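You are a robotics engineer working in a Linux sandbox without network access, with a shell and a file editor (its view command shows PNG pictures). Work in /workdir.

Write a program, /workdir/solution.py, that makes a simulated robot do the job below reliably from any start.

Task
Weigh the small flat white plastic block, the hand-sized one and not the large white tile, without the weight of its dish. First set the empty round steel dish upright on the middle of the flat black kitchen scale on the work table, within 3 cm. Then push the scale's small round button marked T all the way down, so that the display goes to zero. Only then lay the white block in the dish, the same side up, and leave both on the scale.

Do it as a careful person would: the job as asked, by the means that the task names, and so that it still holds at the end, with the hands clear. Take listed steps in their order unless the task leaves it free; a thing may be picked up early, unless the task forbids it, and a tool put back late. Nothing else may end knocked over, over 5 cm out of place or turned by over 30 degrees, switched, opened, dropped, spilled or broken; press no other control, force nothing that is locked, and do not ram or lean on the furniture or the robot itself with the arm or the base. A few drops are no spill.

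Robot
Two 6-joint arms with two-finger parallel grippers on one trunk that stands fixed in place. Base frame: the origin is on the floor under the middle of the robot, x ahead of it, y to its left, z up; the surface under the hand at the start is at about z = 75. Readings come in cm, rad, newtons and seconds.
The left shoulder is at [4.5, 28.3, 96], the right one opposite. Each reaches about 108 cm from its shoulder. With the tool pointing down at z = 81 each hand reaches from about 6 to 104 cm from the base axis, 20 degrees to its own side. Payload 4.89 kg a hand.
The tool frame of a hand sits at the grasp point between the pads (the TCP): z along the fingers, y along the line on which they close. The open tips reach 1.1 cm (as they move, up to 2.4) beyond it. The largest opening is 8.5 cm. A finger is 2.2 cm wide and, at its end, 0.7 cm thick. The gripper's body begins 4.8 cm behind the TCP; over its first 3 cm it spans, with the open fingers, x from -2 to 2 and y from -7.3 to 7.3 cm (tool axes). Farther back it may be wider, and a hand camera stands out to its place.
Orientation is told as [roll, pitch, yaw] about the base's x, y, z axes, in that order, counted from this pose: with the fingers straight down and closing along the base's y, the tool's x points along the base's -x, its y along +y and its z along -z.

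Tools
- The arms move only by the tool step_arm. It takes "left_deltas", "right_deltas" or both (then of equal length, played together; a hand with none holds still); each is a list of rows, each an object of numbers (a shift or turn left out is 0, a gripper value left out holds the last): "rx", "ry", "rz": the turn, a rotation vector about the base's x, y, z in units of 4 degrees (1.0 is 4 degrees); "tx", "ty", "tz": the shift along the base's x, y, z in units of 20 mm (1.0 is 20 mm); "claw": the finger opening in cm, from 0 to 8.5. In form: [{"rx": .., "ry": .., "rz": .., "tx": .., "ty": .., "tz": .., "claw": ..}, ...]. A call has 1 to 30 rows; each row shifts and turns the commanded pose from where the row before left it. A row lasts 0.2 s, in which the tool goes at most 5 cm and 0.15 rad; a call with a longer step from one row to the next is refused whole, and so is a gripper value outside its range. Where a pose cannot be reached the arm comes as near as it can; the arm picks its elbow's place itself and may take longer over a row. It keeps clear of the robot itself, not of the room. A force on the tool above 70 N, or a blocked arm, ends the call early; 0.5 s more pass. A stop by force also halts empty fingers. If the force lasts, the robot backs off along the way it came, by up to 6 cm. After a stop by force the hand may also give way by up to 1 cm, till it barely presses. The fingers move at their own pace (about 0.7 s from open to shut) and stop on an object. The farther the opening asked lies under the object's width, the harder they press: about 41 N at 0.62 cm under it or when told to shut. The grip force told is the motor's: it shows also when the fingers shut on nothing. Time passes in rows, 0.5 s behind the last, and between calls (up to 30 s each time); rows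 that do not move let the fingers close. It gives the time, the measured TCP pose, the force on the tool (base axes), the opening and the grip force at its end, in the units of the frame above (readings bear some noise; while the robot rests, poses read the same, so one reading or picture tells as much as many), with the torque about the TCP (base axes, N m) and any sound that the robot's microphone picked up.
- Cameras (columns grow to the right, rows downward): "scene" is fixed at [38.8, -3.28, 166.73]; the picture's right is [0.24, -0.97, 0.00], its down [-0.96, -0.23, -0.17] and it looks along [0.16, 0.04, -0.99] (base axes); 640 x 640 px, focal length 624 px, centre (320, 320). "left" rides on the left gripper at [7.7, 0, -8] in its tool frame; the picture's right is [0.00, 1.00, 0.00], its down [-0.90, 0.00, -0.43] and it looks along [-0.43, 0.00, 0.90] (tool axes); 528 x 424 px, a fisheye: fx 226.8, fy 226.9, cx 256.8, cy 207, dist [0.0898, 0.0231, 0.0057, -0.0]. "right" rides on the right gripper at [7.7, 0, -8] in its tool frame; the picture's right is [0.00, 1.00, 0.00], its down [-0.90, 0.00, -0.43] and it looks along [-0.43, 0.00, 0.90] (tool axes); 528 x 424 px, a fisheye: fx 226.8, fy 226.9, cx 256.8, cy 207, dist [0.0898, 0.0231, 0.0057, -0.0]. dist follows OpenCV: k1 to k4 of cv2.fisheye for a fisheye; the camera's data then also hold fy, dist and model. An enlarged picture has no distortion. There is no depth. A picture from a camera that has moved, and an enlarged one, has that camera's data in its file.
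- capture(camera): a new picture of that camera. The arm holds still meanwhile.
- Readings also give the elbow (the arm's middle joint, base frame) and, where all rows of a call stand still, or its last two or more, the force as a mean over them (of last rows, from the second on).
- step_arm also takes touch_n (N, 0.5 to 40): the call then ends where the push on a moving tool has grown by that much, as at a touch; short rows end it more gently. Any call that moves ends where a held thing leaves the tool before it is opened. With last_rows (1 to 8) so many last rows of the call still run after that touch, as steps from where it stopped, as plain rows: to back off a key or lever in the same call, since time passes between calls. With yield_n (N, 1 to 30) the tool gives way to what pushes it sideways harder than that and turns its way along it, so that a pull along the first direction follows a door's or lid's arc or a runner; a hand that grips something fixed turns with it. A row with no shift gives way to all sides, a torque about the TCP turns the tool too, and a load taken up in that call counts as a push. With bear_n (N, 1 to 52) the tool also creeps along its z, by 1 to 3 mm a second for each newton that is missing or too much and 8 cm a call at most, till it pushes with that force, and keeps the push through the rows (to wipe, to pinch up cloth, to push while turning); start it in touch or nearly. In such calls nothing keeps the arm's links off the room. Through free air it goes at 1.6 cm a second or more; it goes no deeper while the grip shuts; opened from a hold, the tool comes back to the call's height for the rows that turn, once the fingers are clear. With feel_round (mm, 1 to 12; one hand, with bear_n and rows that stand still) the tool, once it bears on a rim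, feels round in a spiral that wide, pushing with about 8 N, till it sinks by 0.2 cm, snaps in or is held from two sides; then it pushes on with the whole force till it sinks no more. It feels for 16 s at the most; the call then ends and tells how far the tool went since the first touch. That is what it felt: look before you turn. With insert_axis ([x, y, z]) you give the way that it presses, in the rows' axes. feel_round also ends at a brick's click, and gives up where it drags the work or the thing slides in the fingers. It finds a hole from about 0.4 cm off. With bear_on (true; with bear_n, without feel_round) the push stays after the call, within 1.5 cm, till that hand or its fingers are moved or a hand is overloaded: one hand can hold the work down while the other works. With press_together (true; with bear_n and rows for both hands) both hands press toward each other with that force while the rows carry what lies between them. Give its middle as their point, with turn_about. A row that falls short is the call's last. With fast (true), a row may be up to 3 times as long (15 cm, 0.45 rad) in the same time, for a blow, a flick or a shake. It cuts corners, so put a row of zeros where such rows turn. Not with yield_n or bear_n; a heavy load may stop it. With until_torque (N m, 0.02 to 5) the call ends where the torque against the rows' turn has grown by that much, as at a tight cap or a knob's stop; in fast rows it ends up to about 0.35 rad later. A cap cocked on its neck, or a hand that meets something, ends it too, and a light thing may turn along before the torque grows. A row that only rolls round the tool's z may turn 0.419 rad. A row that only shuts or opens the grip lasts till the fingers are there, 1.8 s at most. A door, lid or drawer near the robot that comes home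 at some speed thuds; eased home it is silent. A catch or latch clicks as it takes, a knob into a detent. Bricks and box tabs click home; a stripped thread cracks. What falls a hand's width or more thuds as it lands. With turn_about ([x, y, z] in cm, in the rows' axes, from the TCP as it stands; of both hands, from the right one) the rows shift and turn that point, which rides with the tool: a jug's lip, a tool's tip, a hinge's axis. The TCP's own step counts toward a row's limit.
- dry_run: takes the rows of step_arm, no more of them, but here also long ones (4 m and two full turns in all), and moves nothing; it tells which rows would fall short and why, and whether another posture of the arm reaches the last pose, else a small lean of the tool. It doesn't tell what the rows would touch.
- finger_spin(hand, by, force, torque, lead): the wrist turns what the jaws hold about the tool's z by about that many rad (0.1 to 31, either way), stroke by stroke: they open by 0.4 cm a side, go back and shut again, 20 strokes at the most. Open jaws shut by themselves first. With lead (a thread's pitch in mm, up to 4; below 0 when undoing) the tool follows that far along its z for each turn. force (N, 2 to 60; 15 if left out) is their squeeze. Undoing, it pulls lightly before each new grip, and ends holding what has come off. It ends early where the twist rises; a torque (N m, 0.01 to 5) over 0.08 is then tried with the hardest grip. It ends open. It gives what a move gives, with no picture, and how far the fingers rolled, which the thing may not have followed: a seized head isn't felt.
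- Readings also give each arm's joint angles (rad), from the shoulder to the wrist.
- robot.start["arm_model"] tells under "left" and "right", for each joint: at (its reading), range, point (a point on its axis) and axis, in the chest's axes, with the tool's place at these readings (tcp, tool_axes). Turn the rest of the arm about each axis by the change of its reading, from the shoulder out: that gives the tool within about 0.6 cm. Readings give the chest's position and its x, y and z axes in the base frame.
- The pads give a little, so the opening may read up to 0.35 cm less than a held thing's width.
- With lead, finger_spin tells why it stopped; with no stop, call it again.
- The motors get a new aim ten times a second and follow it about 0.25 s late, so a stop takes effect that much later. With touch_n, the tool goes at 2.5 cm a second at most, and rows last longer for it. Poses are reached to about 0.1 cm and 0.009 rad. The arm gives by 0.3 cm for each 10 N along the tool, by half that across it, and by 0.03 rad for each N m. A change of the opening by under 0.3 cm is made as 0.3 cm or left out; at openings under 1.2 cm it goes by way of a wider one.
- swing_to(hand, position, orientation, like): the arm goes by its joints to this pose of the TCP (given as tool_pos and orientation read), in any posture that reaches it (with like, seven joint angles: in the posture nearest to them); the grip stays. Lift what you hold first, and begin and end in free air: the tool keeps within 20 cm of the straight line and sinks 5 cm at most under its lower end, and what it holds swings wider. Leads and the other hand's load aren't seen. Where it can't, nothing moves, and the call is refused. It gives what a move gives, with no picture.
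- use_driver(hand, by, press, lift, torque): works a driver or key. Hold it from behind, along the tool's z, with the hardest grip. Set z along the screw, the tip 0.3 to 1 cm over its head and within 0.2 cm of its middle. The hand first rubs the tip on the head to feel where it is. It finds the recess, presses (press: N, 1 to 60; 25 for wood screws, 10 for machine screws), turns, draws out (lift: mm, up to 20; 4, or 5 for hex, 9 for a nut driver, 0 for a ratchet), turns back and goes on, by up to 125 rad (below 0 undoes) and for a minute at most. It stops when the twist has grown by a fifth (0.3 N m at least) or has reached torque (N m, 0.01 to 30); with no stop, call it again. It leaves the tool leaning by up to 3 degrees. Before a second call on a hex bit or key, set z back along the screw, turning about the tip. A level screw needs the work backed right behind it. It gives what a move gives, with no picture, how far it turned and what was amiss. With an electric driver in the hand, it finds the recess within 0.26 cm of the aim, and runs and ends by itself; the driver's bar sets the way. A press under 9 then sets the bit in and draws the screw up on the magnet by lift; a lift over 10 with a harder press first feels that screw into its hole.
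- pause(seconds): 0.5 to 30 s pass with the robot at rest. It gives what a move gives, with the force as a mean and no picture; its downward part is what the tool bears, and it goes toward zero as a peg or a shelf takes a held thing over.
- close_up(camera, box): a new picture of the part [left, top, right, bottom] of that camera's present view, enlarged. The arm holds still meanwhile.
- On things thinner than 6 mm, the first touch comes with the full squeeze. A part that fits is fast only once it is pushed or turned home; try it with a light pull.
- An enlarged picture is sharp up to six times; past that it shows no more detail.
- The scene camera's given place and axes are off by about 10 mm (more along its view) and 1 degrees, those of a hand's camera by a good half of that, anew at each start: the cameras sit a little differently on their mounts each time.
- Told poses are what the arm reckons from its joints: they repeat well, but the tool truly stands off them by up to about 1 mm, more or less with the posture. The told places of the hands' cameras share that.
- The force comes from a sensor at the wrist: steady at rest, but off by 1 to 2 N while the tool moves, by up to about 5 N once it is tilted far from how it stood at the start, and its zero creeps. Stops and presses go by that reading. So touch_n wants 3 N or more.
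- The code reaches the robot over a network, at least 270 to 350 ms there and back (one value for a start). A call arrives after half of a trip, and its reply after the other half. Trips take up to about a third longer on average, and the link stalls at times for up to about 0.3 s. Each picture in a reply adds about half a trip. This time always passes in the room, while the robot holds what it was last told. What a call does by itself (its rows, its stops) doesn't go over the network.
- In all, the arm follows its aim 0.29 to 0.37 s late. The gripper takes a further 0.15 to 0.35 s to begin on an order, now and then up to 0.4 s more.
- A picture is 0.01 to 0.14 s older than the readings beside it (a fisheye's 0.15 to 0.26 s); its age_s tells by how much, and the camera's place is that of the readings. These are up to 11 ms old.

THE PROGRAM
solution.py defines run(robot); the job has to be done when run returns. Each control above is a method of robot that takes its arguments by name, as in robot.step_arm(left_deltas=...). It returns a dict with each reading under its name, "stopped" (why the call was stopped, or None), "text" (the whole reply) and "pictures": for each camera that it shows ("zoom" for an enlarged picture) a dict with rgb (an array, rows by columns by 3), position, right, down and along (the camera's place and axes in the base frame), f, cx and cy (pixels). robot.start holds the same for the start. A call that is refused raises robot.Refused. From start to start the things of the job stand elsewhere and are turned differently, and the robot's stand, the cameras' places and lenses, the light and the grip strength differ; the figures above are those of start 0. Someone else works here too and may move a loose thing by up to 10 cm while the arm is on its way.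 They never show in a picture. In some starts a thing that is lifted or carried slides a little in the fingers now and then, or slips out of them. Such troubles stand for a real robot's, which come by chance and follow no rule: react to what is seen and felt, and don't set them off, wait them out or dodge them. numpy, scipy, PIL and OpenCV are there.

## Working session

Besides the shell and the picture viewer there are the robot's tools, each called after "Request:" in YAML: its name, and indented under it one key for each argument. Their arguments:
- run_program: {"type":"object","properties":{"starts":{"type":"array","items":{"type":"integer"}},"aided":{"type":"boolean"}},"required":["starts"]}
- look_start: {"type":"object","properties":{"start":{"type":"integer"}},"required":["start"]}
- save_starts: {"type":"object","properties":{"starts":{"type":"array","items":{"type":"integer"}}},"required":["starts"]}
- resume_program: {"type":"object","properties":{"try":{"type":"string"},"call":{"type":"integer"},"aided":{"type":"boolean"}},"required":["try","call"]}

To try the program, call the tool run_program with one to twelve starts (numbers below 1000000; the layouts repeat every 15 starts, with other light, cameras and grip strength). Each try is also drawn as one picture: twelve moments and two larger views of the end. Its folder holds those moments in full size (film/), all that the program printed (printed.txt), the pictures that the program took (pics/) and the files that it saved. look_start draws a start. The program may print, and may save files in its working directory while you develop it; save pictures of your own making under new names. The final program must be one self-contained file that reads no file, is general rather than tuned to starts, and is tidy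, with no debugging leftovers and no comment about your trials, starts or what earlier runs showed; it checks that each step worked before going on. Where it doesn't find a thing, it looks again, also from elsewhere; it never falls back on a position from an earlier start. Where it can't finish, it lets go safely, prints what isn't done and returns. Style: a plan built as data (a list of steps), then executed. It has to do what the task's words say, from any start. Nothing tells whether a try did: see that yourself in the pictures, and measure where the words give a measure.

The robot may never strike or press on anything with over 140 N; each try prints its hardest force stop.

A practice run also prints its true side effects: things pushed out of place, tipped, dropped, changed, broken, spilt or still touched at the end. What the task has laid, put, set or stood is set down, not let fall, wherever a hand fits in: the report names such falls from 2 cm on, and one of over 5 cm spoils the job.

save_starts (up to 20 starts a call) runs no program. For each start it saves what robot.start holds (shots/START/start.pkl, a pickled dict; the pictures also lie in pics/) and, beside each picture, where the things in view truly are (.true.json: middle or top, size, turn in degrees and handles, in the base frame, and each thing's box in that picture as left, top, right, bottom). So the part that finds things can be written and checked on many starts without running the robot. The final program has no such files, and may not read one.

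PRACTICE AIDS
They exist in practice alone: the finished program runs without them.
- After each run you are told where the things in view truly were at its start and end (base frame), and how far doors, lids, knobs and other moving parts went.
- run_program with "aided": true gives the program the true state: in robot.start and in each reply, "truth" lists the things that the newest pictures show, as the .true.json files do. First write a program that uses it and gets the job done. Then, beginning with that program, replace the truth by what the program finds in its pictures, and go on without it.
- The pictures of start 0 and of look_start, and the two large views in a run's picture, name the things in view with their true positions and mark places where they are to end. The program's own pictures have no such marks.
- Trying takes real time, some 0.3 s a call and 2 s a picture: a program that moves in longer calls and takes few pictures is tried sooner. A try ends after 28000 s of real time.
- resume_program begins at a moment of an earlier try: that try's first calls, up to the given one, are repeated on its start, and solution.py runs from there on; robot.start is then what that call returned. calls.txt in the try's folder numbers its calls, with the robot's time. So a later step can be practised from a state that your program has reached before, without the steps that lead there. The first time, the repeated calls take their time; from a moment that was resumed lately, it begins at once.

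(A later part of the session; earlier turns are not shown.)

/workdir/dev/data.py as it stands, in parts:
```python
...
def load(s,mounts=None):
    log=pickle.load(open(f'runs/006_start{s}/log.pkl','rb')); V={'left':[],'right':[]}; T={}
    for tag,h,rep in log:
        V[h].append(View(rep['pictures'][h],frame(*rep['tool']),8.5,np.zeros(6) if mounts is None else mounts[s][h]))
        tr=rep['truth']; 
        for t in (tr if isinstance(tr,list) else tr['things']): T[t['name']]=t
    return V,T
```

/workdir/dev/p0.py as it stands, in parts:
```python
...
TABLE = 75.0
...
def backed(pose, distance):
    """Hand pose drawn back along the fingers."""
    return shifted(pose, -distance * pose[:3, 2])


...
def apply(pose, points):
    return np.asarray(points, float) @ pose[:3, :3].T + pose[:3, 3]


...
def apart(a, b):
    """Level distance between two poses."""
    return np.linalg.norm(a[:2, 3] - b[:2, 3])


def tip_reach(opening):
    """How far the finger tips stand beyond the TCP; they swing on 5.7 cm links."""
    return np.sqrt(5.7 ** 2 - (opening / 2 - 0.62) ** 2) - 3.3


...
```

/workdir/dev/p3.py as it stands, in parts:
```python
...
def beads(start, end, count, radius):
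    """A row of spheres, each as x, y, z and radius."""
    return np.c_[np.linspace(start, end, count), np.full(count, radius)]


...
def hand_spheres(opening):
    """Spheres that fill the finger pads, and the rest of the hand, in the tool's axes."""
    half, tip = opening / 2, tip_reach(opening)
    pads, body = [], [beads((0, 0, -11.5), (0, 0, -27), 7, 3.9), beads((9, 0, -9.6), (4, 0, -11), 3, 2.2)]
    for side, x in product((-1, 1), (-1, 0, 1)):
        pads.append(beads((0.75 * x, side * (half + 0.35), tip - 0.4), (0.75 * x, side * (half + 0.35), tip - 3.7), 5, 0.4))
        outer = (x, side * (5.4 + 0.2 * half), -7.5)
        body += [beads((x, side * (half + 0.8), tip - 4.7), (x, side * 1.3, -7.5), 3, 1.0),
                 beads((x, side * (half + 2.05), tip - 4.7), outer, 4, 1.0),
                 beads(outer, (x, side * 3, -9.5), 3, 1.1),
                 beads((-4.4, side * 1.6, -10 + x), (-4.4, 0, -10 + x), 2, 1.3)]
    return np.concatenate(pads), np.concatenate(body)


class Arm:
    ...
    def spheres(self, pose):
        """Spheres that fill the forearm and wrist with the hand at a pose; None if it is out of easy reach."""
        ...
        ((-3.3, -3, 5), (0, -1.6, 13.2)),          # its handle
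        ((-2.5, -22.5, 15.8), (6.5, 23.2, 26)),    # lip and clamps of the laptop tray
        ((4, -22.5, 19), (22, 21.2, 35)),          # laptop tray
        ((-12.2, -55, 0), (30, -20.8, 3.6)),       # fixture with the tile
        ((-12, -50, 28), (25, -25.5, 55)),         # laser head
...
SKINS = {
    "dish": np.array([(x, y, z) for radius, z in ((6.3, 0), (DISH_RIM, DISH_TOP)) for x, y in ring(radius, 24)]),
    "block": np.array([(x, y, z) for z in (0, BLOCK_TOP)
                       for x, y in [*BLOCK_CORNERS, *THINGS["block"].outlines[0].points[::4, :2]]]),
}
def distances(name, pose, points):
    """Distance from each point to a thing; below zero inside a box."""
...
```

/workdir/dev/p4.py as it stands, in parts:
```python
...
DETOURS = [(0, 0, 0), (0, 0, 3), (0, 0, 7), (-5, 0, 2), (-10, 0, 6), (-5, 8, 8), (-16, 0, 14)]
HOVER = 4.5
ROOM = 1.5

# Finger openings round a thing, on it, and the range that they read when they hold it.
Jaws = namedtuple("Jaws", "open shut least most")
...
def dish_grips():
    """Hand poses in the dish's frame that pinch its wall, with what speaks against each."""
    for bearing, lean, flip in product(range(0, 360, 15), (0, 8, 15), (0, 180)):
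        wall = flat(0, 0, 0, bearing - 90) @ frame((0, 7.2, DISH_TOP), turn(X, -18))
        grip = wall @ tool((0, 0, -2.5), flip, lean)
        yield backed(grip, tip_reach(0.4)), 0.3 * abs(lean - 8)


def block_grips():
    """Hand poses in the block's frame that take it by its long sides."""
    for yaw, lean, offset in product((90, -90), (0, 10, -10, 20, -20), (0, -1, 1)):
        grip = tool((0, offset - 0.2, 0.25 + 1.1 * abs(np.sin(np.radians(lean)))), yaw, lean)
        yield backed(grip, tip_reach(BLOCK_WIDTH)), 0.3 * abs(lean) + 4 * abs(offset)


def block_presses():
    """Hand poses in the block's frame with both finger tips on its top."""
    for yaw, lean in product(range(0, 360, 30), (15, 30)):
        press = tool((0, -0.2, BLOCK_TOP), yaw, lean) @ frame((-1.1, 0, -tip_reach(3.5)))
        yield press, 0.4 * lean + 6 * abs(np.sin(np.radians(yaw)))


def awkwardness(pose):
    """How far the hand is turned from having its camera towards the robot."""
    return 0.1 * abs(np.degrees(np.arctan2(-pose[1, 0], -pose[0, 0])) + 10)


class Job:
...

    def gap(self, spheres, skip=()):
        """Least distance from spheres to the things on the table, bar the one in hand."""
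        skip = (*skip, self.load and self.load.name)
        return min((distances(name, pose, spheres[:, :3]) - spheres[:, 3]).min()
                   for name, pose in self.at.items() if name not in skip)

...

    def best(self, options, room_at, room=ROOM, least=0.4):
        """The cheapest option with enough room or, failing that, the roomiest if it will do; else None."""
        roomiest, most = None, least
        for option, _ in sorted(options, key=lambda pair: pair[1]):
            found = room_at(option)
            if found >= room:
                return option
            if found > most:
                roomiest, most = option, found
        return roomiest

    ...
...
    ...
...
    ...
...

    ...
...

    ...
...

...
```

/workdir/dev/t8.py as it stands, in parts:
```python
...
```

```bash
                    pose = self.search(name, views + [self.look_from(pose) for pose in SURVEY])
                    self.at[name] = self.at[name] if pose is None else pose
        if self.unsure:
            raise Setback(f"lost sight of the {' and the '.join(sorted(self.unsure))}")

    def confirm(self, name, view):
        """Make sure that a resting thing is where it was, and note its place more finely."""
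        pose, support = fit(THINGS[name], self.at[name], [view], RESTING)
        if support < THINGS[name].least_support or apart(pose, self.at[name]) > 1.5:
            self.unsure.add(name)
            raise Setback(f"the {name} is not where it was")
        self.at[name] = pose

    def check_load(self):
        """See how the load sits in the fingers; gives the picture."""
        name, view = self.load.name, self.look()
        fits = [fit(THINGS[name], self.arm.pose @ frame(rotation=turn(Y, swing)) @ self.load.in_hand,
                    [view], LOOSE, (1.2, 0.8, 0.5, 0.3, 0.2)) for swing in (0, -10, 10, -20, 20)]
        pose, support = max(fits, key=lambda found: found[1])
        if fits[0][1] > support - 0.03:
            pose, support = fits[0]
        if not self.holds(name) or support < THINGS[name].least_support - 0.1:
            raise Setback(f"the {name} does not sit in the fingers as it should")
        self.load = self.load._replace(in_hand=inverse(self.arm.pose) @ pose)
        self.at[name] = pose
        return view

    # ------------------------------------------------------------ taking and leaving

    def holds(self, name):
        return JAWS[name].least < self.arm.opening < JAWS[name].most

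    def beneath(self, name):
        """What a thing may be lying on."""
        return ("table",) if self.at[name][2, 3] < TABLE + 0.3 else ("table", "scale", "dish")

    def reach_room(self, name, pose, opening):
        touching = (name, *self.beneath(name))
        return min(self.clearance(pose, opening, touching), self.clearance(backed(pose, HOVER), opening, touching))

    def choose_grip(self, name, grips, room=ROOM, least=0.4):
        def room_at(grip):
            pose = self.at[name] @ grip
            if name == "dish":
                goal = self.over_pan(self.at[name]) @ grip
                return min(self.reach_room(name, pose, JAWS[name].open), self.clearance(goal, 3.0, self.at))
            return self.reach_room(name, pose, JAWS[name].open)

        options = [(grip, cost + awkwardness(self.at[name] @ grip)) for grip, cost in grips]
        return self.best([option for option in options if awkwardness(self.at[name] @ option[0]) < 12],
                         room_at, room, least)

    def hover_over(self, name, spot, opening, height=HOVER):
        """Bring the hand just short of a pose in a thing's frame, and see that the thing is still there."""
        self.travel(backed(self.at[name] @ spot, height), opening)
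        self.confirm(name, self.look())
        self.arm.move(backed(self.at[name] @ spot, height), 1.0)
        return self.at[name] @ spot

    def take(self, name, grip, lift):
        if grip is None:
            raise Setback(f"there is no room to take the {name}")
        pose = self.hover_over(name, grip, JAWS[name].open)
        self.unsure.add(name)
        if self.arm.feel(pose, 6.0, 0.5) and np.linalg.norm(difference(self.arm.pose, pose)[0]) > 0.4:
            raise Setback(f"the fingers met something on the way to the {name}")
        self.arm.grip(JAWS[name].shut)
        self.load = Load(name, inverse(self.arm.pose) @ self.at[name], self.at[name])
        if not self.holds(name):
            raise Setback(f"the fingers missed the {name}")
        self.arm.move(shifted(self.arm.pose, lift * Z), 0.8)
        self.check_load()

    def hand_for(self, pose):
        """Where the hand has to be for its load to have this pose."""
        return pose @ inverse(self.load.in_hand)

    def put(self, pose):
        """Lower the load on to its place by touch, and let go."""
        goal = self.hand_for(pose)
        self.arm.move(shifted(goal, (self.arm.pose[2, 3] - goal[2, 3]) * Z), 0.8)
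        touched = self.arm.feel(shifted(goal, -1.0 * Z), 4.0, 0.2)
        if self.holds(self.load.name) and (not touched or self.arm.pose[2, 3] > goal[2, 3] + 1.5):
            raise Setback(f"the {self.load.name} did not come down where it should")
        self.release()

    def release(self):
        name, self.load = self.load.name, self.load._replace(taken_from=None)
        if self.holds(name):
            self.at[name] = self.arm.pose @ self.load.in_hand
        self.arm.grip(min(JAWS[name].open, 7.4))
        self.load = None
        self.arm.move(backed(self.arm.pose, HOVER), 1.0)

    def let_go(self):
        """Leave the hand empty and free; a load goes back to where it came from if it can."""
        try:
            if self.load and self.holds(self.load.name):
                origin = self.load.taken_from
                if apart(origin, self.arm.pose @ self.load.in_hand) > 1.0:
                    self.travel(self.hand_for(shifted(origin, 2.5 * Z)))
        except Setback as setback:
            print(f"Could not take the {self.load.name} back: {setback}.")
        if self.load:
            self.at[self.load.name] = self.arm.pose @ self.load.in_hand
            if self.holds(self.load.name):
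                self.arm.feel(shifted(self.arm.pose, (TABLE - 1.0 - self.at[self.load.name][2, 3]) * Z), 4.0)
            self.unsure |= {"dish", "scale"}
            self.release()
        elif self.at and self.clearance(self.arm.pose, self.arm.opening) < ROOM:
            self.arm.move(backed(self.arm.pose, HOVER), 1.0)

    # ------------------------------------------------------------ the dish

    def over_pan(self, dish, rise=0.0):
        return flat(*apply(self.at["scale"], PAN) + rise * Z, yaw_of(dish))

    def dish_is_centred(self):
        dish = self.at["dish"]
        pan = self.over_pan(dish)
        return apart(dish, pan) < 1.5 and abs(dish[2, 3] - pan[2, 3]) < 0.6 and tilt_of(dish) < 5

    def set_dish(self):
        laden = self.block_is_in_dish()
        grip = self.choose_grip("dish", dish_grips(), room=2.5)
        self.take("dish", grip, max(TABLE + SCALE_TOP + 1.8 - self.at["dish"][2, 3], 1.0))
        self.tared = self.tared and laden
        self.unsure.add("scale")
        if laden:
            self.at["block"] = shifted(self.over_pan(self.at["block"], DISH_FLOOR), -50 * Z)
        self.travel(self.hand_for(self.over_pan(self.at["dish"], 1.8)))
        view = self.check_load()
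        view.hide(apply(self.at["dish"], SKINS["dish"]))
        self.confirm("scale", view)
        self.put(self.over_pan(self.at["dish"]))

    # ------------------------------------------------------------ the button

    def tare(self):
        if self.block_is_in_dish():
            raise Setback("the dish is not empty")
        scale = self.at["scale"]
        presses = [backed(tool(BUTTON, yaw, lean), tip_reach(0)) for yaw in range(0, 360, 15) for lean in (0, 8)]
        press = self.best([(press, awkwardness(scale @ press) + 500 * (1 + press[2, 2])) for press in presses],
                          lambda press: self.reach_room("scale", scale @ press, 0.0), room=1.0, least=0.2)
        if press is None:
            raise Setback("there is no room to reach the button")
        pose = self.hover_over("scale", press, 0.0, 3.0)
        if not self.arm.feel(backed(pose, -1.0), 4.0, 0.2) or self.arm.pose[2, 3] > pose[2, 3] + 0.6:
            raise Setback("the fingers did not come down on the button")
        self.arm.bear(self.push)
        self.arm.move(backed(pose, 5.0), 1.5)
        view = self.look()
        self.confirm("scale", view)
        self.confirm("dish", view)
        self.tared = bool(shows_zero(view, self.at["scale"]))
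        if not self.tared:
            self.push = min(self.push + 12, 50)
            raise Setback("the display does not show zero")

    # ------------------------------------------------------------ the block

    def block_is_in_dish(self):
        inside = inverse(self.at["dish"]) @ self.at["block"]
        return apart(inside, np.eye(4)) < 1.5 and inside[2, 3] < DISH_FLOOR + 1.7 and tilt_of(inside) < 15

    def block_is_free(self):
        return self.at["block"][2, 3] > TABLE + 0.3 or self.choose_grip("block", block_grips(), least=ROOM) is not None

    def slide_plan(self):
        """A press on the block and a pose to slide it to, at which the fingers have room round it."""
        start, locker = self.at["block"], self.at["locker"]
        presses = sorted(block_presses(), key=lambda pair: pair[1] + awkwardness(start @ pair[0]))
        presses = [press for press, _ in presses if self.reach_room("block", start @ press, 3.5) > 1.0][:6]
        skin = np.pad(SKINS["block"], ((0, 0), (0, 1)))

        def block_gap(pose):
            return self.gap(np.c_[apply(pose, skin[:, :3]), skin[:, 3]], ("block", "table"))

        moves = product((0, 2, -2, 5, -5), range(-12, 37, 3), (0, 30, -30, 60, -60, 90, -90))
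        for x, y, spin in sorted(moves, key=lambda move: np.hypot(*move[:2]) + 0.35 * abs(move[2])):
            end = nudged(start, locker[:3, :3] @ (x, y, 0), np.radians(spin) * Z)
            way = [pose for pose, _ in poses_along([start, end], 2.0)]
            if ((inverse(locker) @ end)[0, 3] < TABLE_EDGE + 4 or block_gap(end) < 1.0
                    or min(map(block_gap, way)) < min(block_gap(start) - 0.1, 0.6)):
                continue
            self.at["block"] = end
            free = self.choose_grip("block", [grip for grip in block_grips() if grip[1] < 4], 2.5, 2.5) is not None
            self.at["block"] = start
            for press in presses if free else ():
                if all(self.clearance(pose @ press, 3.5, ("block", "table")) > 1.0 for pose in way):
                    return press, end
        raise Setback("there is no way to slide the block into the open")

    def slide_block(self):
        press, end = self.slide_plan()
        pose = self.hover_over("block", press, 3.5)
        self.unsure.add("block")
        if not self.arm.feel(backed(pose, -0.7), 4.0) or self.arm.pose[2, 3] > pose[2, 3] + 0.6:
            raise Setback("the fingers did not come down on the block")
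        self.arm.bear(8.0, *difference(pose, end @ press))
        self.at["block"] = end
        self.arm.move(backed(self.arm.pose, HOVER), 1.5)

    def over_dish(self, yaw, rise=0.0):
        return flat(*apply(self.at["dish"], (0, 0, DISH_FLOOR + rise)), yaw) @ frame((0.28, 0, 0))

    def lay_block(self):
        self.take("block", self.choose_grip("block", block_grips()), 2.0)
        above = DISH_TOP - DISH_FLOOR + 1.3
        now = yaw_of(self.at["block"])

        def room_at(yaw):
            return min(self.clearance(self.hand_for(self.over_dish(yaw, above)), BLOCK_WIDTH, ("dish",)),
                       self.clearance(self.hand_for(self.over_dish(yaw)), 7.4, self.at) + 1.0)

        yaw = self.best([(now + spin, 0.04 * abs(spin) + awkwardness(self.hand_for(self.over_dish(now + spin))))
                         for spin in range(-120, 121, 15)], room_at, room=1.2)
        if yaw is None:
            raise Setback("there is no room to lay the block in the dish")
        beside = flat(*apply(self.at["locker"], (-7.5, 0, 0))[:1], self.at["dish"][1, 3] - 18, TABLE + 2.0, now)
        if beside[1, 3] > self.at["block"][1, 3] + 3 and self.clearance(self.hand_for(beside), BLOCK_WIDTH) > ROOM:
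            self.travel(self.hand_for(beside))
        self.travel(self.hand_for(self.over_dish(yaw, above)))
        view = self.check_load()
        view.hide(apply(self.at["block"], SKINS["block"] * [1.08, 1.05, 1]))
        self.confirm("dish", view)
        if not self.dish_is_centred():
            raise Setback("the dish has left the middle of the scale")
        self.unsure |= {"dish", "scale"}
        self.put(self.over_dish(yaw_of(self.at["block"])))

    # ------------------------------------------------------------ the end

    def withdraw(self):
        view = self.look_from(SURVEY[0])
        for name in ("scale", "dish", "block"):
            self.confirm(name, view)
        self.withdrawn = True


# ---------------------------------------------------------------- the plan

Step = namedtuple("Step", "aim action done tries")
PLAN = [
    Step("find the scale, the dish and the block", Job.survey, lambda job: job.surveyed, 3),
    Step("look again at what has moved", Job.refresh, lambda job: not job.unsure, 20),
    Step("set the dish on the middle of the scale", Job.set_dish, Job.dish_is_centred, 6),
    Step("push T so that the display shows zero", Job.tare, lambda job: job.tared, 6),
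    Step("slide the block to where the fingers fit round it", Job.slide_block,
         lambda job: job.block_is_in_dish() or job.block_is_free(), 5),
    Step("lay the block in the dish", Job.lay_block, Job.block_is_in_dish, 6),
    Step("take the hand clear", Job.withdraw, lambda job: job.withdrawn, 4),
]


def run(robot):
    job, tried = Job(robot), Counter()
    while True:
        step = next((step for step in PLAN if not step.done(job)), None)
        if step is None:
            print("Done: the block lies in the dish on the tared scale.")
            return
        if tried[step.aim] == step.tries:
            print("Not done:", "; ".join(later.aim for later in PLAN[PLAN.index(step):]))
            return
        tried[step.aim] += 1
        try:
            step.action(job)
        except Setback as setback:
            print(f"While trying to {step.aim}: {setback}.")
            job.let_go()
E
sed -i 's/        self.push = 15.0/        self.push, self.survey_rise = 15.0, 0.0/' dev/p4.py
cat > dev/hooks.py <<'E'


# ---- dev hooks
import pickle, time as _t
np.set_printoptions(precision=2, suppress=True, linewidth=200)
_LOG = []; _TR = {}; _F = open('dev.txt', 'w')
def _p(*a): print(*a, file=_F, flush=True)
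_NAMES = {'scale': 'kitchen scale', 'dish': 'steel parts dish', 'block': 'white plastic block'}
def _ps(p): return '%s y%.0f t%.1f' % (p[:3, 3].round(2), yaw_of(p), tilt_of(p))
def _err(name, p):
    t = _TR.get(_NAMES.get(name))
    if t is None or p is None: return ''
    c = apply(p, (0, 0, {'scale': .9, 'dish': 2.1, 'block': .7}[name]))
    return 'ERR %s tilt %s' % ((c - t['centre']).round(2), t.get('tilt')) + (' dyaw %.1f' % ((yaw_of(p) + 2.7 - t['yaw'] + 180) % 360 - 180) if name == 'block' else '')
class _Robot:
    def __init__(s, r): s.r = r; s.start = r.start; s.Refused = r.Refused; s.n = 0
    def capture(s, **k):
        s.n += 1; rep = s.r.capture(**k); tr = rep.get('truth')
        for t in (tr if isinstance(tr, list) else tr['things']) if tr else []: _TR[t['name']] = t
        s.pic = rep['pictures']['left']; return rep
    def step_arm(s, **k):
        s.n += 1; rep = s.r.step_arm(**k); h = 'left' if 'left_deltas' in k else 'right'; rows = k[h + '_deltas']
        _p('   #%d t%.0f' % (s.n, rep['time_s']), h[0], len(rows), {a: b for a, b in k.items() if 'deltas' not in a} or '', rows[0].get('claw', ''), rep[h + '_tool_pos'], np.degrees(rep[h + '_orientation']).round(0), 'F', rep[h + '_ft_force'], 'w', rep[h + '_gripper_width'], rep['stopped'] or '')
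        return rep
_look = Job.look
def _look2(s):
    v = _look(s); _LOG.append(dict(n=s.robot.n, pic=s.robot.pic, pose=s.arm.pose, opening=s.arm.opening, truth=dict(_TR), at=dict(s.at), load=tuple(s.load) if s.load else None, mount=s.mount)); _p('   #%d picture' % s.robot.n); return v
Job.look = _look2
_fit, _find, _cal, _depth = fit, find, calibrate, [0]
def _name(th): return next(k for k, v in THINGS.items() if v is th)
def fit(th, g, views, *a):
    p, sup = _fit(th, g, views, *a)
    _p('      ' + '    ' * _depth[0] + 'fit', _name(th), len(views), _ps(p), 'sup %.2f' % sup, _err(_name(th), p)); return p, sup
def find(th, *a):
    _depth[0] = 1; p = _find(th, *a); _depth[0] = 0
    _p('      FIND', _name(th), None if p is None else _ps(p), _err(_name(th), p)); return p
def calibrate(v):
    m = _cal(v); _p('      MOUNT', None if m is None else (m[:3], np.degrees(m[3:]))); return m
def _wrap(st):
    def act(job):
        _p('STEP', st.aim)
        try: st.action(job)
        except Setback as e: _p('SETBACK', e); raise
    return st._replace(action=act)
PLAN = [_wrap(st) for st in PLAN]
_run = run
def run(robot):
    try: _run(_Robot(robot))
    finally: pickle.dump(dict(start={k: v for k, v in robot.start.items() if k != 'pictures'}, log=_LOG), open('log.pkl', 'wb'))
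E
cat > dev/build.sh <<'E'
#!/bin/bash
cd /workdir
cat dev/p0.py dev/p1.py dev/p2.py dev/p3.py dev/p4.py > dev/final.py
if [ "$1" = final ]; then cp dev/final.py solution.py; else cat dev/final.py dev/hooks.py > solution.py; fi
python3 -m py_compile solution.py && wc -l solution.py
E
chmod +x dev/build.sh; dev/build.sh
cat > dev/t8.py <<'E'
import pickle,time,json,glob
exec(open('dev/final.py').read())
np.set_printoptions(precision=1,suppress=True,linewidth=200)
def rpy(p): return np.degrees(Rotation.from_matrix(p[:3,:3]@np.diag([-1.,1,-1])).as_euler('xyz')).round()
class R: Refused=Exception
for s in range(15):
    r=R(); r.start=pickle.load(open(f'shots/{s}/start.pkl','rb')); T={}
    for f in glob.glob(f'shots/{s}/**/*.true.json',recursive=True):
        d=json.load(open(f)); d=d if isinstance(d,list) else d['things']
        for t in d: T[t['name']]=t
    j=Job(r); sc=np.array(T['kitchen scale']['centre']); b=T['white plastic block']
    j.at=dict(scale=flat(*sc[:2],75),dish=flat(*T['steel parts dish']['centre'][:2],75),block=flat(*b['centre'][:2],75,b['yaw']-2.7),locker=flat(sc[0]-66+65.7,sc[1]-14-24.5,75)); j.at['table']=j.at['locker']
    t=time.time(); print(s,'survey',[round(j.clearance(p,8.5),1) for p in SURVEY],end=' ')
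    g=j.choose_grip('dish',dish_grips(),room=2.5); p=j.at['dish']@g; print('dish',g[:3,3],rpy(p),round(j.reach_room('dish',p,3),1),end=' ')
    j.at['dish']=j.over_pan(j.at['dish'])
    if not j.block_is_free():
        pr,end=j.slide_plan(); print('slide',rpy(j.at['block']@pr),difference(j.at['block'],end)[0][:2],round(np.degrees(difference(j.at['block'],end)[1][2])),end=' '); j.at['block']=end
    g=j.choose_grip('block',block_grips()); p=j.at['block']@g; print('grip',g[:3,3],rpy(p),round(j.reach_room('block',p,8),1),'%.1fs'%(time.time()-t))
E
python3 dev/t8.py
```

```text
1113 solution.py
0 survey [np.float64(25.3), np.float64(17.7), np.float64(16.8), np.float64(13.0)] Traceback (most recent call last):
  File "/workdir/dev/t8.py", line 14, in <module>
    g=j.choose_grip('dish',dish_grips(),room=2.5); p=j.at['dish']@g; print('dish',g[:3,3],rpy(p),round(j.reach_room('dish',p,3),1),end=' ')
  File "<string>", line 842, in choose_grip
  File "<string>", line 681, in best
  File "<string>", line 838, in room_at
  File "<string>", line 675, in clearance
  File "<string>", line 664, in gap
ValueError: min() iterable argument is empty
```

```bash
cd /workdir; python3 - <<'E'
s=open('dev/p4.py').read()
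s=s.replace('''        return min((distances(name, pose, spheres[:, :3]) - spheres[:, 3]).min()
                   for name, pose in self.at.items() if name not in skip)''','''        return min(((distances(name, pose, spheres[:, :3]) - spheres[:, 3]).min()
                    for name, pose in self.at.items() if name not in skip), default=np.inf)''')
open('dev/p4.py','w').write(s)
E
sed -i "s/round(j.clearance(p,8.5),1)/int(max(-9,j.clearance(p,8.5)))/" dev/t8.py; dev/build.sh; wc -l dev/p?.py; python3 dev/t8.py
```

```text
1113 solution.py
   93 dev/p0.py
  121 dev/p1.py
  204 dev/p2.py
  185 dev/p3.py
  461 dev/p4.py
 1064 total
0 survey [25, 17, 16, 12] dish [-3.6  6.2  4. ] [-18.   0.  30.] 1.9 slide [  0. -30.   7.] [0. 6.] -90 grip [-0.  -0.5  2.2] [  0. -10.   7.] 2.6 3.2s
1 survey [24, 18, 21, 15] dish [-7.2  0.   4. ] [ 18.   0. -90.] 1.9 grip [-0.   0.1  2.2] [  0. -10.  -2.] 3.4 0.5s
2 survey [26, 20, 21, 16] dish [-7.2  0.   4. ] [ 18.   0. -90.] 1.9 grip [-0.  -0.8  2.3] [  0. -20.  -3.] 2.7 0.6s
3 survey [25, 17, 16, 12] dish [-5.1 -5.1  4. ] [ 18.   0. -45.] 1.9 slide [  0. -15. -26.] [0. 9.] -30 grip [-0.  -0.5  2.2] [  0. -10.  34.] 2.6 1.7s
4 survey [22, 15, 16, 12] dish [-7.2  0.   4. ] [ 18.   0. -90.] 1.9 grip [-0.  -0.8  2.3] [  0. -20.  -3.] 2.7 0.5s
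5 survey [22, 15, 16, 12] dish [-7.2  0.   4. ] [ 18.   0. -90.] 1.9 grip [-0.   0.1  2.2] [ -0. -10.  -6.] 3.2 0.4s
6 survey [22, 15, 16, 12] dish [-7.2  0.   4. ] [ 18.   0. -90.] 1.9 slide [  0. -15. -21.] [0. 9.] -30 grip [-0.  -0.5  2.2] [  0. -10.  39.] 2.7 1.6s
7 survey [24, 19, 21, 15] dish [-7.2  0.   4. ] [ 18.   0. -90.] 1.9 grip [-0.  -0.8  2.3] [  0. -20. -69.] 1.7 0.5s
8 survey [28, 20, 21, 17] dish [3.  6.5 4. ] [-19. -14. -25.] 1.6 grip [-0.  -0.8  2.3] [  0. -20.  -3.] 2.7 0.7s
9 survey [19, 14, 16, 12] dish [3.  6.5 4. ] [-19. -14. -25.] 0.6 slide [ -0. -30. -16.] [-2.  9.] -30 grip [-0.  -0.5  2.2] [ -0. -10.  44.] 2.8 1.8s
10 survey [25, 17, 16, 12] dish [-7.2  0.   4. ] [ 18.   0. -90.] 1.9 slide [ -0. -15. -31.] [0. 9.] 60 grip [-0.  -0.5  2.2] [  0. -10. -31.] 2.6 2.2s
11 survey [19, 14, 16, 12] dish [-7.2  0.   4. ] [ 18.   0. -90.] 1.9 grip [-0.  -0.8  2.3] [ -0. -20.  56.] 2.4 0.5s
12 survey [22, 15, 16, 12] dish [-7.2  0.   4. ] [ 18.   0. -90.] 1.9 grip [-0.  -0.5  2.2] [  0. -10.  -8.] 2.1 0.4s
13 survey [21, 13, 11, 7] dish [-5.1 -5.1  4. ] [ 18.   0. -45.] 1.9 slide [  0. -15.  -3.] [ 2. 18.] -60 grip [-0.  -0.5  2.2] [ -0. -10.  27.] 2.9 2.3s
14 survey [22, 15, 16, 12] dish [-7.2  0.   4. ] [ 18.   0. -90.] 1.9 Traceback (most recent call last):
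  File "/workdir/dev/t8.py", line 17, in <module>
    pr,end=j.slide_plan(); print('slide',rpy(j.at['block']@pr),difference(j.at['block'],end)[0][:2],round(np.degrees(difference(j.at['block'],end)[1][2])),end=' '); j.at['block']=end
           ~~~~~~~~~~~~^^
  File "<string>", line 985, in slide_plan
Setback: there is no way to slide the block into the open
```

```bash
cd /workdir; python3 - <<'E'
s=open('dev/p3.py').read()
s=s.replace('''    """Spheres that fill the finger pads, and the rest of the hand, in the tool's axes."""
    half, tip = opening / 2, tip_reach(opening)
    pads, body = [], [beads(''','''    """Spheres that fill the hand and its camera, in the tool's axes."""
    half, tip = opening / 2, tip_reach(opening)
    parts = [beads(''')
s=s.replace('''        pads.append(beads((0.75 * x, side * (half + 0.35), tip - 0.4), (0.75 * x, side * (half + 0.35), tip - 3.7), 5, 0.4))
        outer = (x, side * (5.4 + 0.2 * half), -7.5)
        body += [beads((x, side * (half + 0.8), tip - 4.7), (x, side * 1.3, -7.5), 3, 1.0),
                 beads((x, side * (half + 2.05), tip - 4.7), outer, 4, 1.0),
                 beads(outer, (x, side * 3, -9.5), 3, 1.1),
                 beads((-4.4, side * 1.6, -10 + x), (-4.4, 0, -10 + x), 2, 1.3)]
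    return np.concatenate(pads), np.concatenate(body)
''','''        pad, outer = (0.75 * x, side * (half + 0.35)), (x, side * (5.4 + 0.2 * half), -7.5)
        parts += [beads((*pad, tip - 0.4), (*pad, tip - 3.7), 5, 0.4),
                  beads((x, side * (half + 0.8), tip - 4.7), (x, side * 1.3, -7.5), 3, 1.0),
                  beads((x, side * (half + 2.05), tip - 4.7), outer, 4, 1.0),
                  beads(outer, (x, side * 3, -9.5), 3, 1.1),
                  beads((-4.4, side * 1.6, -10 + x), (-4.4, 0, -10 + x), 2, 1.3)]
    return np.concatenate(parts)
''')
open('dev/p3.py','w').write(s)
s=open('dev/p4.py').read()
a=s.index('    def gap(self'); b=s.index('    def best(')
s=s[:a]+'''    def gap(self, points, radii=0.0, touching=()):
        """Least distance from spheres to the things on the table, bar the load and those named."""
        skipped = (*touching, self.load and self.load.name)
        return min((distances(name, pose, points) - radii).min()
                   for name, pose in self.at.items() if name not in skipped)

    def clearance(self, pose, opening, touching=()):
        """Room round the arm and its load with the hand at a pose."""
        links = self.arm.spheres(pose)
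        if links is None:
            return -np.inf
        hand = hand_spheres(round(opening, 1))
        if self.load:
            hand = np.r_[hand, np.pad(apply(self.load.in_hand, SKINS[self.load.name]), ((0, 0), (0, 1)))]
        return self.gap(np.r_[links[:, :3], apply(pose, hand[:, :3])], np.r_[links[:, 3], hand[:, 3]], touching)

'''+s[b:]
s=s.replace('''        return ("table",) if self.at[name][2, 3] < TABLE + 0.3 else ("table", "scale", "dish")
''','''        if self.at[name][2, 3] < TABLE + 0.3:
            return ("table",)
        return ("table", "scale", "dish") if apart(self.at[name], self.at["dish"]) < 6 else ("table", "scale")
''')
s=s.replace('self.clearance(goal, 3.0, self.at))','self.clearance(goal, 3.0, ON_SCALE))')
s=s.replace('self.clearance(self.hand_for(self.over_dish(yaw)), 7.4, self.at) + 1.0)','self.clearance(self.hand_for(self.over_dish(yaw)), 7.4, ON_SCALE))')
s=s.replace('ROOM = 1.5\n','ROOM = 1.5\nON_SCALE = ("table", "scale", "dish", "block")\n')
s=s.replace('''        skin = np.pad(SKINS["block"], ((0, 0), (0, 1)))

        def block_gap(pose):
            return self.gap(np.c_[apply(pose, skin[:, :3]), skin[:, 3]], ("block", "table"))
''','''
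        def block_gap(pose):
            return self.gap(apply(pose, SKINS["block"]), touching=("block", "table"))
''')
open('dev/p4.py','w').write(s)
E
dev/build.sh; cat >> dev/t8.py <<'E'
E
python3 - <<'E'
import re
src=open('/workdir/dev/t8.py').read()
exec(src[:src.index("    t=time.time()")].replace('range(15)','[9]'))
def parts(j,pose,op):
    L=j.arm.spheres(pose)
    if L is None: return None
    H=hand_spheres(op); P=np.r_[L[:,:3],apply(pose,H[:,:3])]; r=np.r_[L[:,3],H[:,3]]
    out={}
    for n,p in j.at.items():
        d=distances(n,p,P)-r; i=d.argmin(); out[n]=(round(float(d[i]),1),int(i),P[i])
    return out
for g,c in dish_grips():
    p=j.at['dish']@g
    if abs(g[0,3])<0.1 and g[1,3]>0 and awkwardness(p)<12: print(rpy(p),parts(j,p,3.0),parts(j,backed(p,4.5),3.0)['locker'])
exec(src[:src.index("    t=time.time()")].replace('range(15)','[14]'))
j.at['dish']=j.over_pan(j.at['dish'])
for g,c in block_presses():
    p=j.at['block']@g
    if awkwardness(p)<10: print(rpy(p),round(c+awkwardness(p),1),parts(j,p,3.5)['locker'])
E
```

```text
1115 solution.py
[-18.   0.   0.] {'scale': (2.2, 80, array([68.8, 13. , 77.4])), 'dish': (1.1, 99, array([68. , 13.5, 79. ])), 'block': (19.7, 70, array([67. ,  8.9, 82.4])), 'locker': (1.6, 41, array([69. , 10.1, 88.5])), 'table': (1.2, 79, array([68.8, 12.7, 76.6]))} (0.1, 40, array([69. ,  9.9, 92.2]))
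[  0. -15. -88.] 19.0 (1.7, 91, array([ 62. , -17.5,  86.4]))
[  0. -30. -88.] 25.0 (2.0, 91, array([ 61.9, -14.9,  85.9]))
[  0. -15. -58.] 13.8 (2.6, 128, array([ 58.9, -19.4,  88.7]))
[ -0. -30. -58.] 19.8 (4.1, 91, array([ 59.5, -12.6,  85.9]))
[ -0. -15. -28.] 7.8 (3.1, 78, array([ 58.4, -19.3,  88.7]))
[  0. -30. -28.] 13.8 (5.7, 79, array([ 58.5, -17. ,  77.7]))
[ -0. -15.   2.] 10.2 (2.6, 77, array([ 58.7, -19.7,  88.7]))
[ -0. -30.   2.] 16.2 (4.8, 28, array([ 57.8, -20.3,  77.7]))
[  0. -15.  32.] 15.4 (2.4, 36, array([ 59. , -21. ,  81.5]))
[  0. -30.  32.] 21.4 (3.5, 36, array([ 57.9, -21.7,  81.5]))
[ -0. -15.  62.] 19.2 (0.2, 40, array([ 61.1, -21.3,  86.4]))
[  0. -30.  62.] 25.2 (1.6, 40, array([ 60. , -23.6,  85.9]))
```

```bash
cd /workdir; python3 - <<'E'
s=open('dev/p3.py').read()
s=s.replace('''        ((-2.5, -22.5, 15.8), (6.5, 23.2, 26)),    # lip and clamps of the laptop tray
        ((4, -22.5, 19), (22, 21.2, 35)),          # laptop tray
''','''        ((-2.5, -19.7, 15.8), (2.5, 21.2, 21)),    # lip of the laptop tray
        ((1, -23, 17.8), (6, 23.2, 26)),           # its clamps
        ((5, -19.7, 19), (22, 21.2, 35)),          # its bed
''')
open('dev/p3.py','w').write(s)
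s=open('dev/p4.py').read()
s=s.replace('HOVER = 4.5','HOVER = 3.4').replace('product((0, 2, -2, 5, -5), range(-12, 37, 3)','product((0, 1, -1, 2.5, -2.5, 5, -5), range(-12, 37, 3)').replace('TABLE_EDGE + 4 or','TABLE_EDGE + 3.5 or')
s=s.replace('dish_grips(), room=2.5','dish_grips(), room=2.0')
open('dev/p4.py','w').write(s)
E
sed -i 's/room=2.5/room=2.0/' dev/t8.py; dev/build.sh; python3 dev/t8.py
```

```text
1116 solution.py
0 survey [26, 18, 16, 12] dish [1.3 7.1 4. ] [-19. -14. -10.] 2.1 slide [  0. -15. -23.] [ 0. 24.] 0 grip [-0.   0.1  2.2] [  0. -10. -83.] 2.5 2.7s
1 survey [25, 18, 21, 15] dish [3.3 6.4 4. ] [-18.  -8. -28.] 2.2 grip [-0.   0.1  2.2] [  0. -10.  -2.] 3.5 0.0s
2 survey [28, 20, 21, 16] dish [-6.5 -3.   4. ] [ 19. -14. -65.] 2.0 grip [-0.  -0.8  2.3] [  0. -20.  -3.] 2.7 0.2s
3 survey [26, 18, 16, 12] dish [3.3 6.4 4. ] [-18.  -8. -28.] 2.2 slide [ -0. -15.   4.] [-1. -6.] -30 grip [-0.  -0.5  2.2] [  0. -10.  34.] 2.7 1.6s
4 survey [24, 16, 16, 12] dish [-6.5 -3.   4. ] [ 19. -14. -65.] 2.1 grip [-0.  -0.8  2.3] [  0. -20.  -3.] 2.7 0.2s
5 survey [24, 16, 16, 12] dish [3.3 6.4 4. ] [-18.  -8. -28.] 2.2 grip [-0.   0.1  2.2] [ -0. -10.  -6.] 3.1 0.0s
6 survey [24, 16, 16, 12] dish [-6.4 -3.3  4. ] [ 18.  -8. -62.] 2.6 grip [-0.  -1.8  2.3] [ -0. -20.  69.] 1.8 0.2s
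7 survey [25, 19, 21, 15] dish [-5.3 -4.8  4. ] [ 18.  -8. -47.] 2.2 grip [-0.  -0.8  2.3] [  0. -20. -69.] 2.1 0.1s
8 survey [28, 20, 21, 17] dish [3.6 6.2 4. ] [-18.   0. -30.] 2.0 grip [-0.  -0.8  2.3] [  0. -20.  -3.] 2.7 0.6s
9 survey [21, 14, 16, 12] dish [-5.9  4.1  4. ] [  19.  -14. -125.] 1.3 slide [ -0. -30. -16.] [-2.5 -6. ] -30 grip [ 0.  -0.2  2.1] [ 0.  0. 44.] 1.6 1.8s
10 survey [26, 18, 16, 12] dish [-3.9 -6.   4. ] [ 18.  -8. -32.] 2.3 slide [ -0. -15.  -1.] [-1.  6.] 30 grip [ 0.  -0.2  2.1] [  0.   0. -61.] 1.5 1.7s
11 survey [21, 14, 16, 12] dish [3.3 6.4 4. ] [-18.  -8. -28.] 2.2 grip [-0.  -0.8  2.3] [ -0. -20.  56.] 2.4 0.1s
12 survey [24, 16, 16, 12] dish [1.5 7.  4. ] [-18.  -8. -13.] 2.2 grip [-0.  -0.5  2.2] [  0. -10.  -8.] 2.8 0.0s
13 survey [24, 15, 11, 7] dish [-2.2  6.8  4. ] [-18.  -8.  17.] 2.3 grip [ 0.  -0.2  2.1] [  0.   0. -93.] 1.7 0.1s
14 survey [24, 16, 16, 12] dish [-2.2  6.8  4. ] [-18.  -8.  17.] 2.0 slide [ -0. -15. -28.] [0. 6.] -30 grip [-0.   0.1  2.2] [  0. -10.  32.] 3.1 1.1s
```

```bash
cd /workdir; python3 - <<'E'
s=open('dev/p4.py').read()
s=s.replace('self.choose_grip("block", block_grips(), least=ROOM) is not None','self.choose_grip("block", block_grips(), 2.0, 2.0) is not None')
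s=s.replace('self.take("block", self.choose_grip("block", block_grips()), 2.0)','self.take("block", self.choose_grip("block", block_grips(), room=2.5), 2.0)')
open('dev/p4.py','w').write(s)
E
dev/build.sh
```

```text
1116 solution.py
```

Request:
run_program:
  starts: [0]
  aided: true

```text
start 0: the program ran to its end; ended at 381 s after 183 calls; force stops 0; side effects: none; picture: runs/007_start0/film.png
truly, at the start (base frame, cm): steel parts dish middle [61.6, -6.7, 77.1], turned 178.0 degrees; kitchen scale pan top [67.8, 14.0, 76.8], turned -90.0 degrees; kitchen scale tare button middle [57.4, 8.5, 76.9], slid to -0.0 (shut 0.0, open 0.2); white plastic block middle [57.6, -25.3, 75.7], turned 10.0 degrees; dish top [61.6, -6.7, 76.4], turned 178.0 degrees; laptop tray middle [73.2, -23.8, 98.5], turned to -0.0 degrees (shut 0.0, open 40.0); lens locker door middle [65.6, -23.3, 82.7], turned to 0.0 degrees (shut 0.0, open 100.0); tray side clamp middle [69.1, -3.5, 97.6], slid to 0.0 (shut 0.0, open 6.4); tray side clamp middle [69.0, -44.1, 97.6], slid to 0.0 (shut 0.0, open 6.4); aluminium lens locker middle [72.2, -24.6, 83.1], turned -90.0 degrees; kitchen scale middle [66.0, 14.0, 75.9], turned -90.0 degrees; steel test disc middle [61.4, -39.6, 75.1], turned -70.0 degrees; stop screw middle [58.7, -47.8, 77.9], turned -90.0 degrees; coiled motor lead middle [84.2, -37.3, 77.3], turned -90.0 degrees; steel tag middle [82.7, 40.1, 75.5], turned -73.0 degrees; laptop middle [92.0, 17.5, 75.9], turned -90.0 degrees
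truly, at the end (base frame, cm): steel parts dish middle [67.9, 13.4, 78.9], turned 168.0 degrees; kitchen scale pan top [67.8, 14.0, 76.8], turned -90.0 degrees; kitchen scale tare button middle [57.4, 8.5, 76.9], slid to -0.0 (shut 0.0, open 0.2); white plastic block middle [57.6, -25.3, 75.7], turned 10.0 degrees; dish top [67.9, 13.4, 78.2], turned 168.0 degrees; kitchen scale middle [66.0, 14.0, 75.9], turned -90.0 degrees; tray side clamp middle [69.1, -3.5, 97.6], slid to 0.0 (shut 0.0, open 6.4); laptop middle [92.0, 17.5, 75.9], turned -90.0 degrees; steel tag middle [82.7, 40.1, 75.5], turned -73.0 degrees; next design key middle [100.0, 18.0, 76.7], slid to -0.0 (shut 0.0, open 0.2); mark key middle [100.0, 22.0, 76.7], slid to -0.0 (shut 0.0, open 0.2); laser data plug middle [98.0, 0.7, 75.9], turned 91.0 degrees; frame key middle [100.0, 26.0, 76.7], slid to -0.0 (shut 0.0, open 0.2); laptop lid middle [105.7, 17.5, 87.4], turned to 106.0 degrees (shut 0.0, open 120.0); stop key middle [100.0, 30.0, 76.7], slid to -0.0 (shut 0.0, open 0.2); red anodised card middle [90.5, 42.0, 75.5], turned -85.0 degrees
truly, parts that move: kitchen scale tare button slides from 0 (shut) to 2 (open) mm: -0 at the start, -0 to 2 on the way, -0 at the end; laptop tray turns from 0 (shut) to 40 (open) degrees: -0 at the start, -0 to -0 on the way, -0 at the end; lens locker door turns from 0 (shut) to 100 (open) degrees: 0 at the start, 0 to 0 on the way, 0 at the end; tray side clamp slides from 0 (shut) to 64 (open) mm: 0 at the start, 0 to 0 on the way, 0 at the end; next design key slides from 0 (shut) to 2 (open) mm: -0 at the start, -0 to -0 on the way, -0 at the end; mark key slides from 0 (shut) to 2 (open) mm: -0 at the start, -0 to -0 on the way, -0 at the end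; laptop lid turns from 0 (shut) to 120 (open) degrees: 106 at the start, 106 to 106 on the way, 106 at the end; frame key slides from 0 (shut) to 2 (open) mm: -0 at the start, -0 to -0 on the way, -0 at the end
While trying to set the dish on the middle of the scale: the dish is not where it was.
While trying to set the dish on the middle of the scale: the scale is not where it was.
While trying to set the dish on the middle of the scale: the scale is not where it was.
While trying to push T so that the display shows zero: the dish is not where it was.
While trying to push T so that the display shows zero: the dish is not where it was.
While trying to push T so that the display shows zero: the dish is not where it was.
While trying to push T so that the display shows zero: the dish is not where it was.
While trying to push T so that the display shows zero: the dish is not where it was.
While trying to push T so that the display shows zero: the dish is not where it was.
Not done: push T so that the display shows zero; slide the block to where the fingers fit round it; lay the block in the dish; take the hand clear
```

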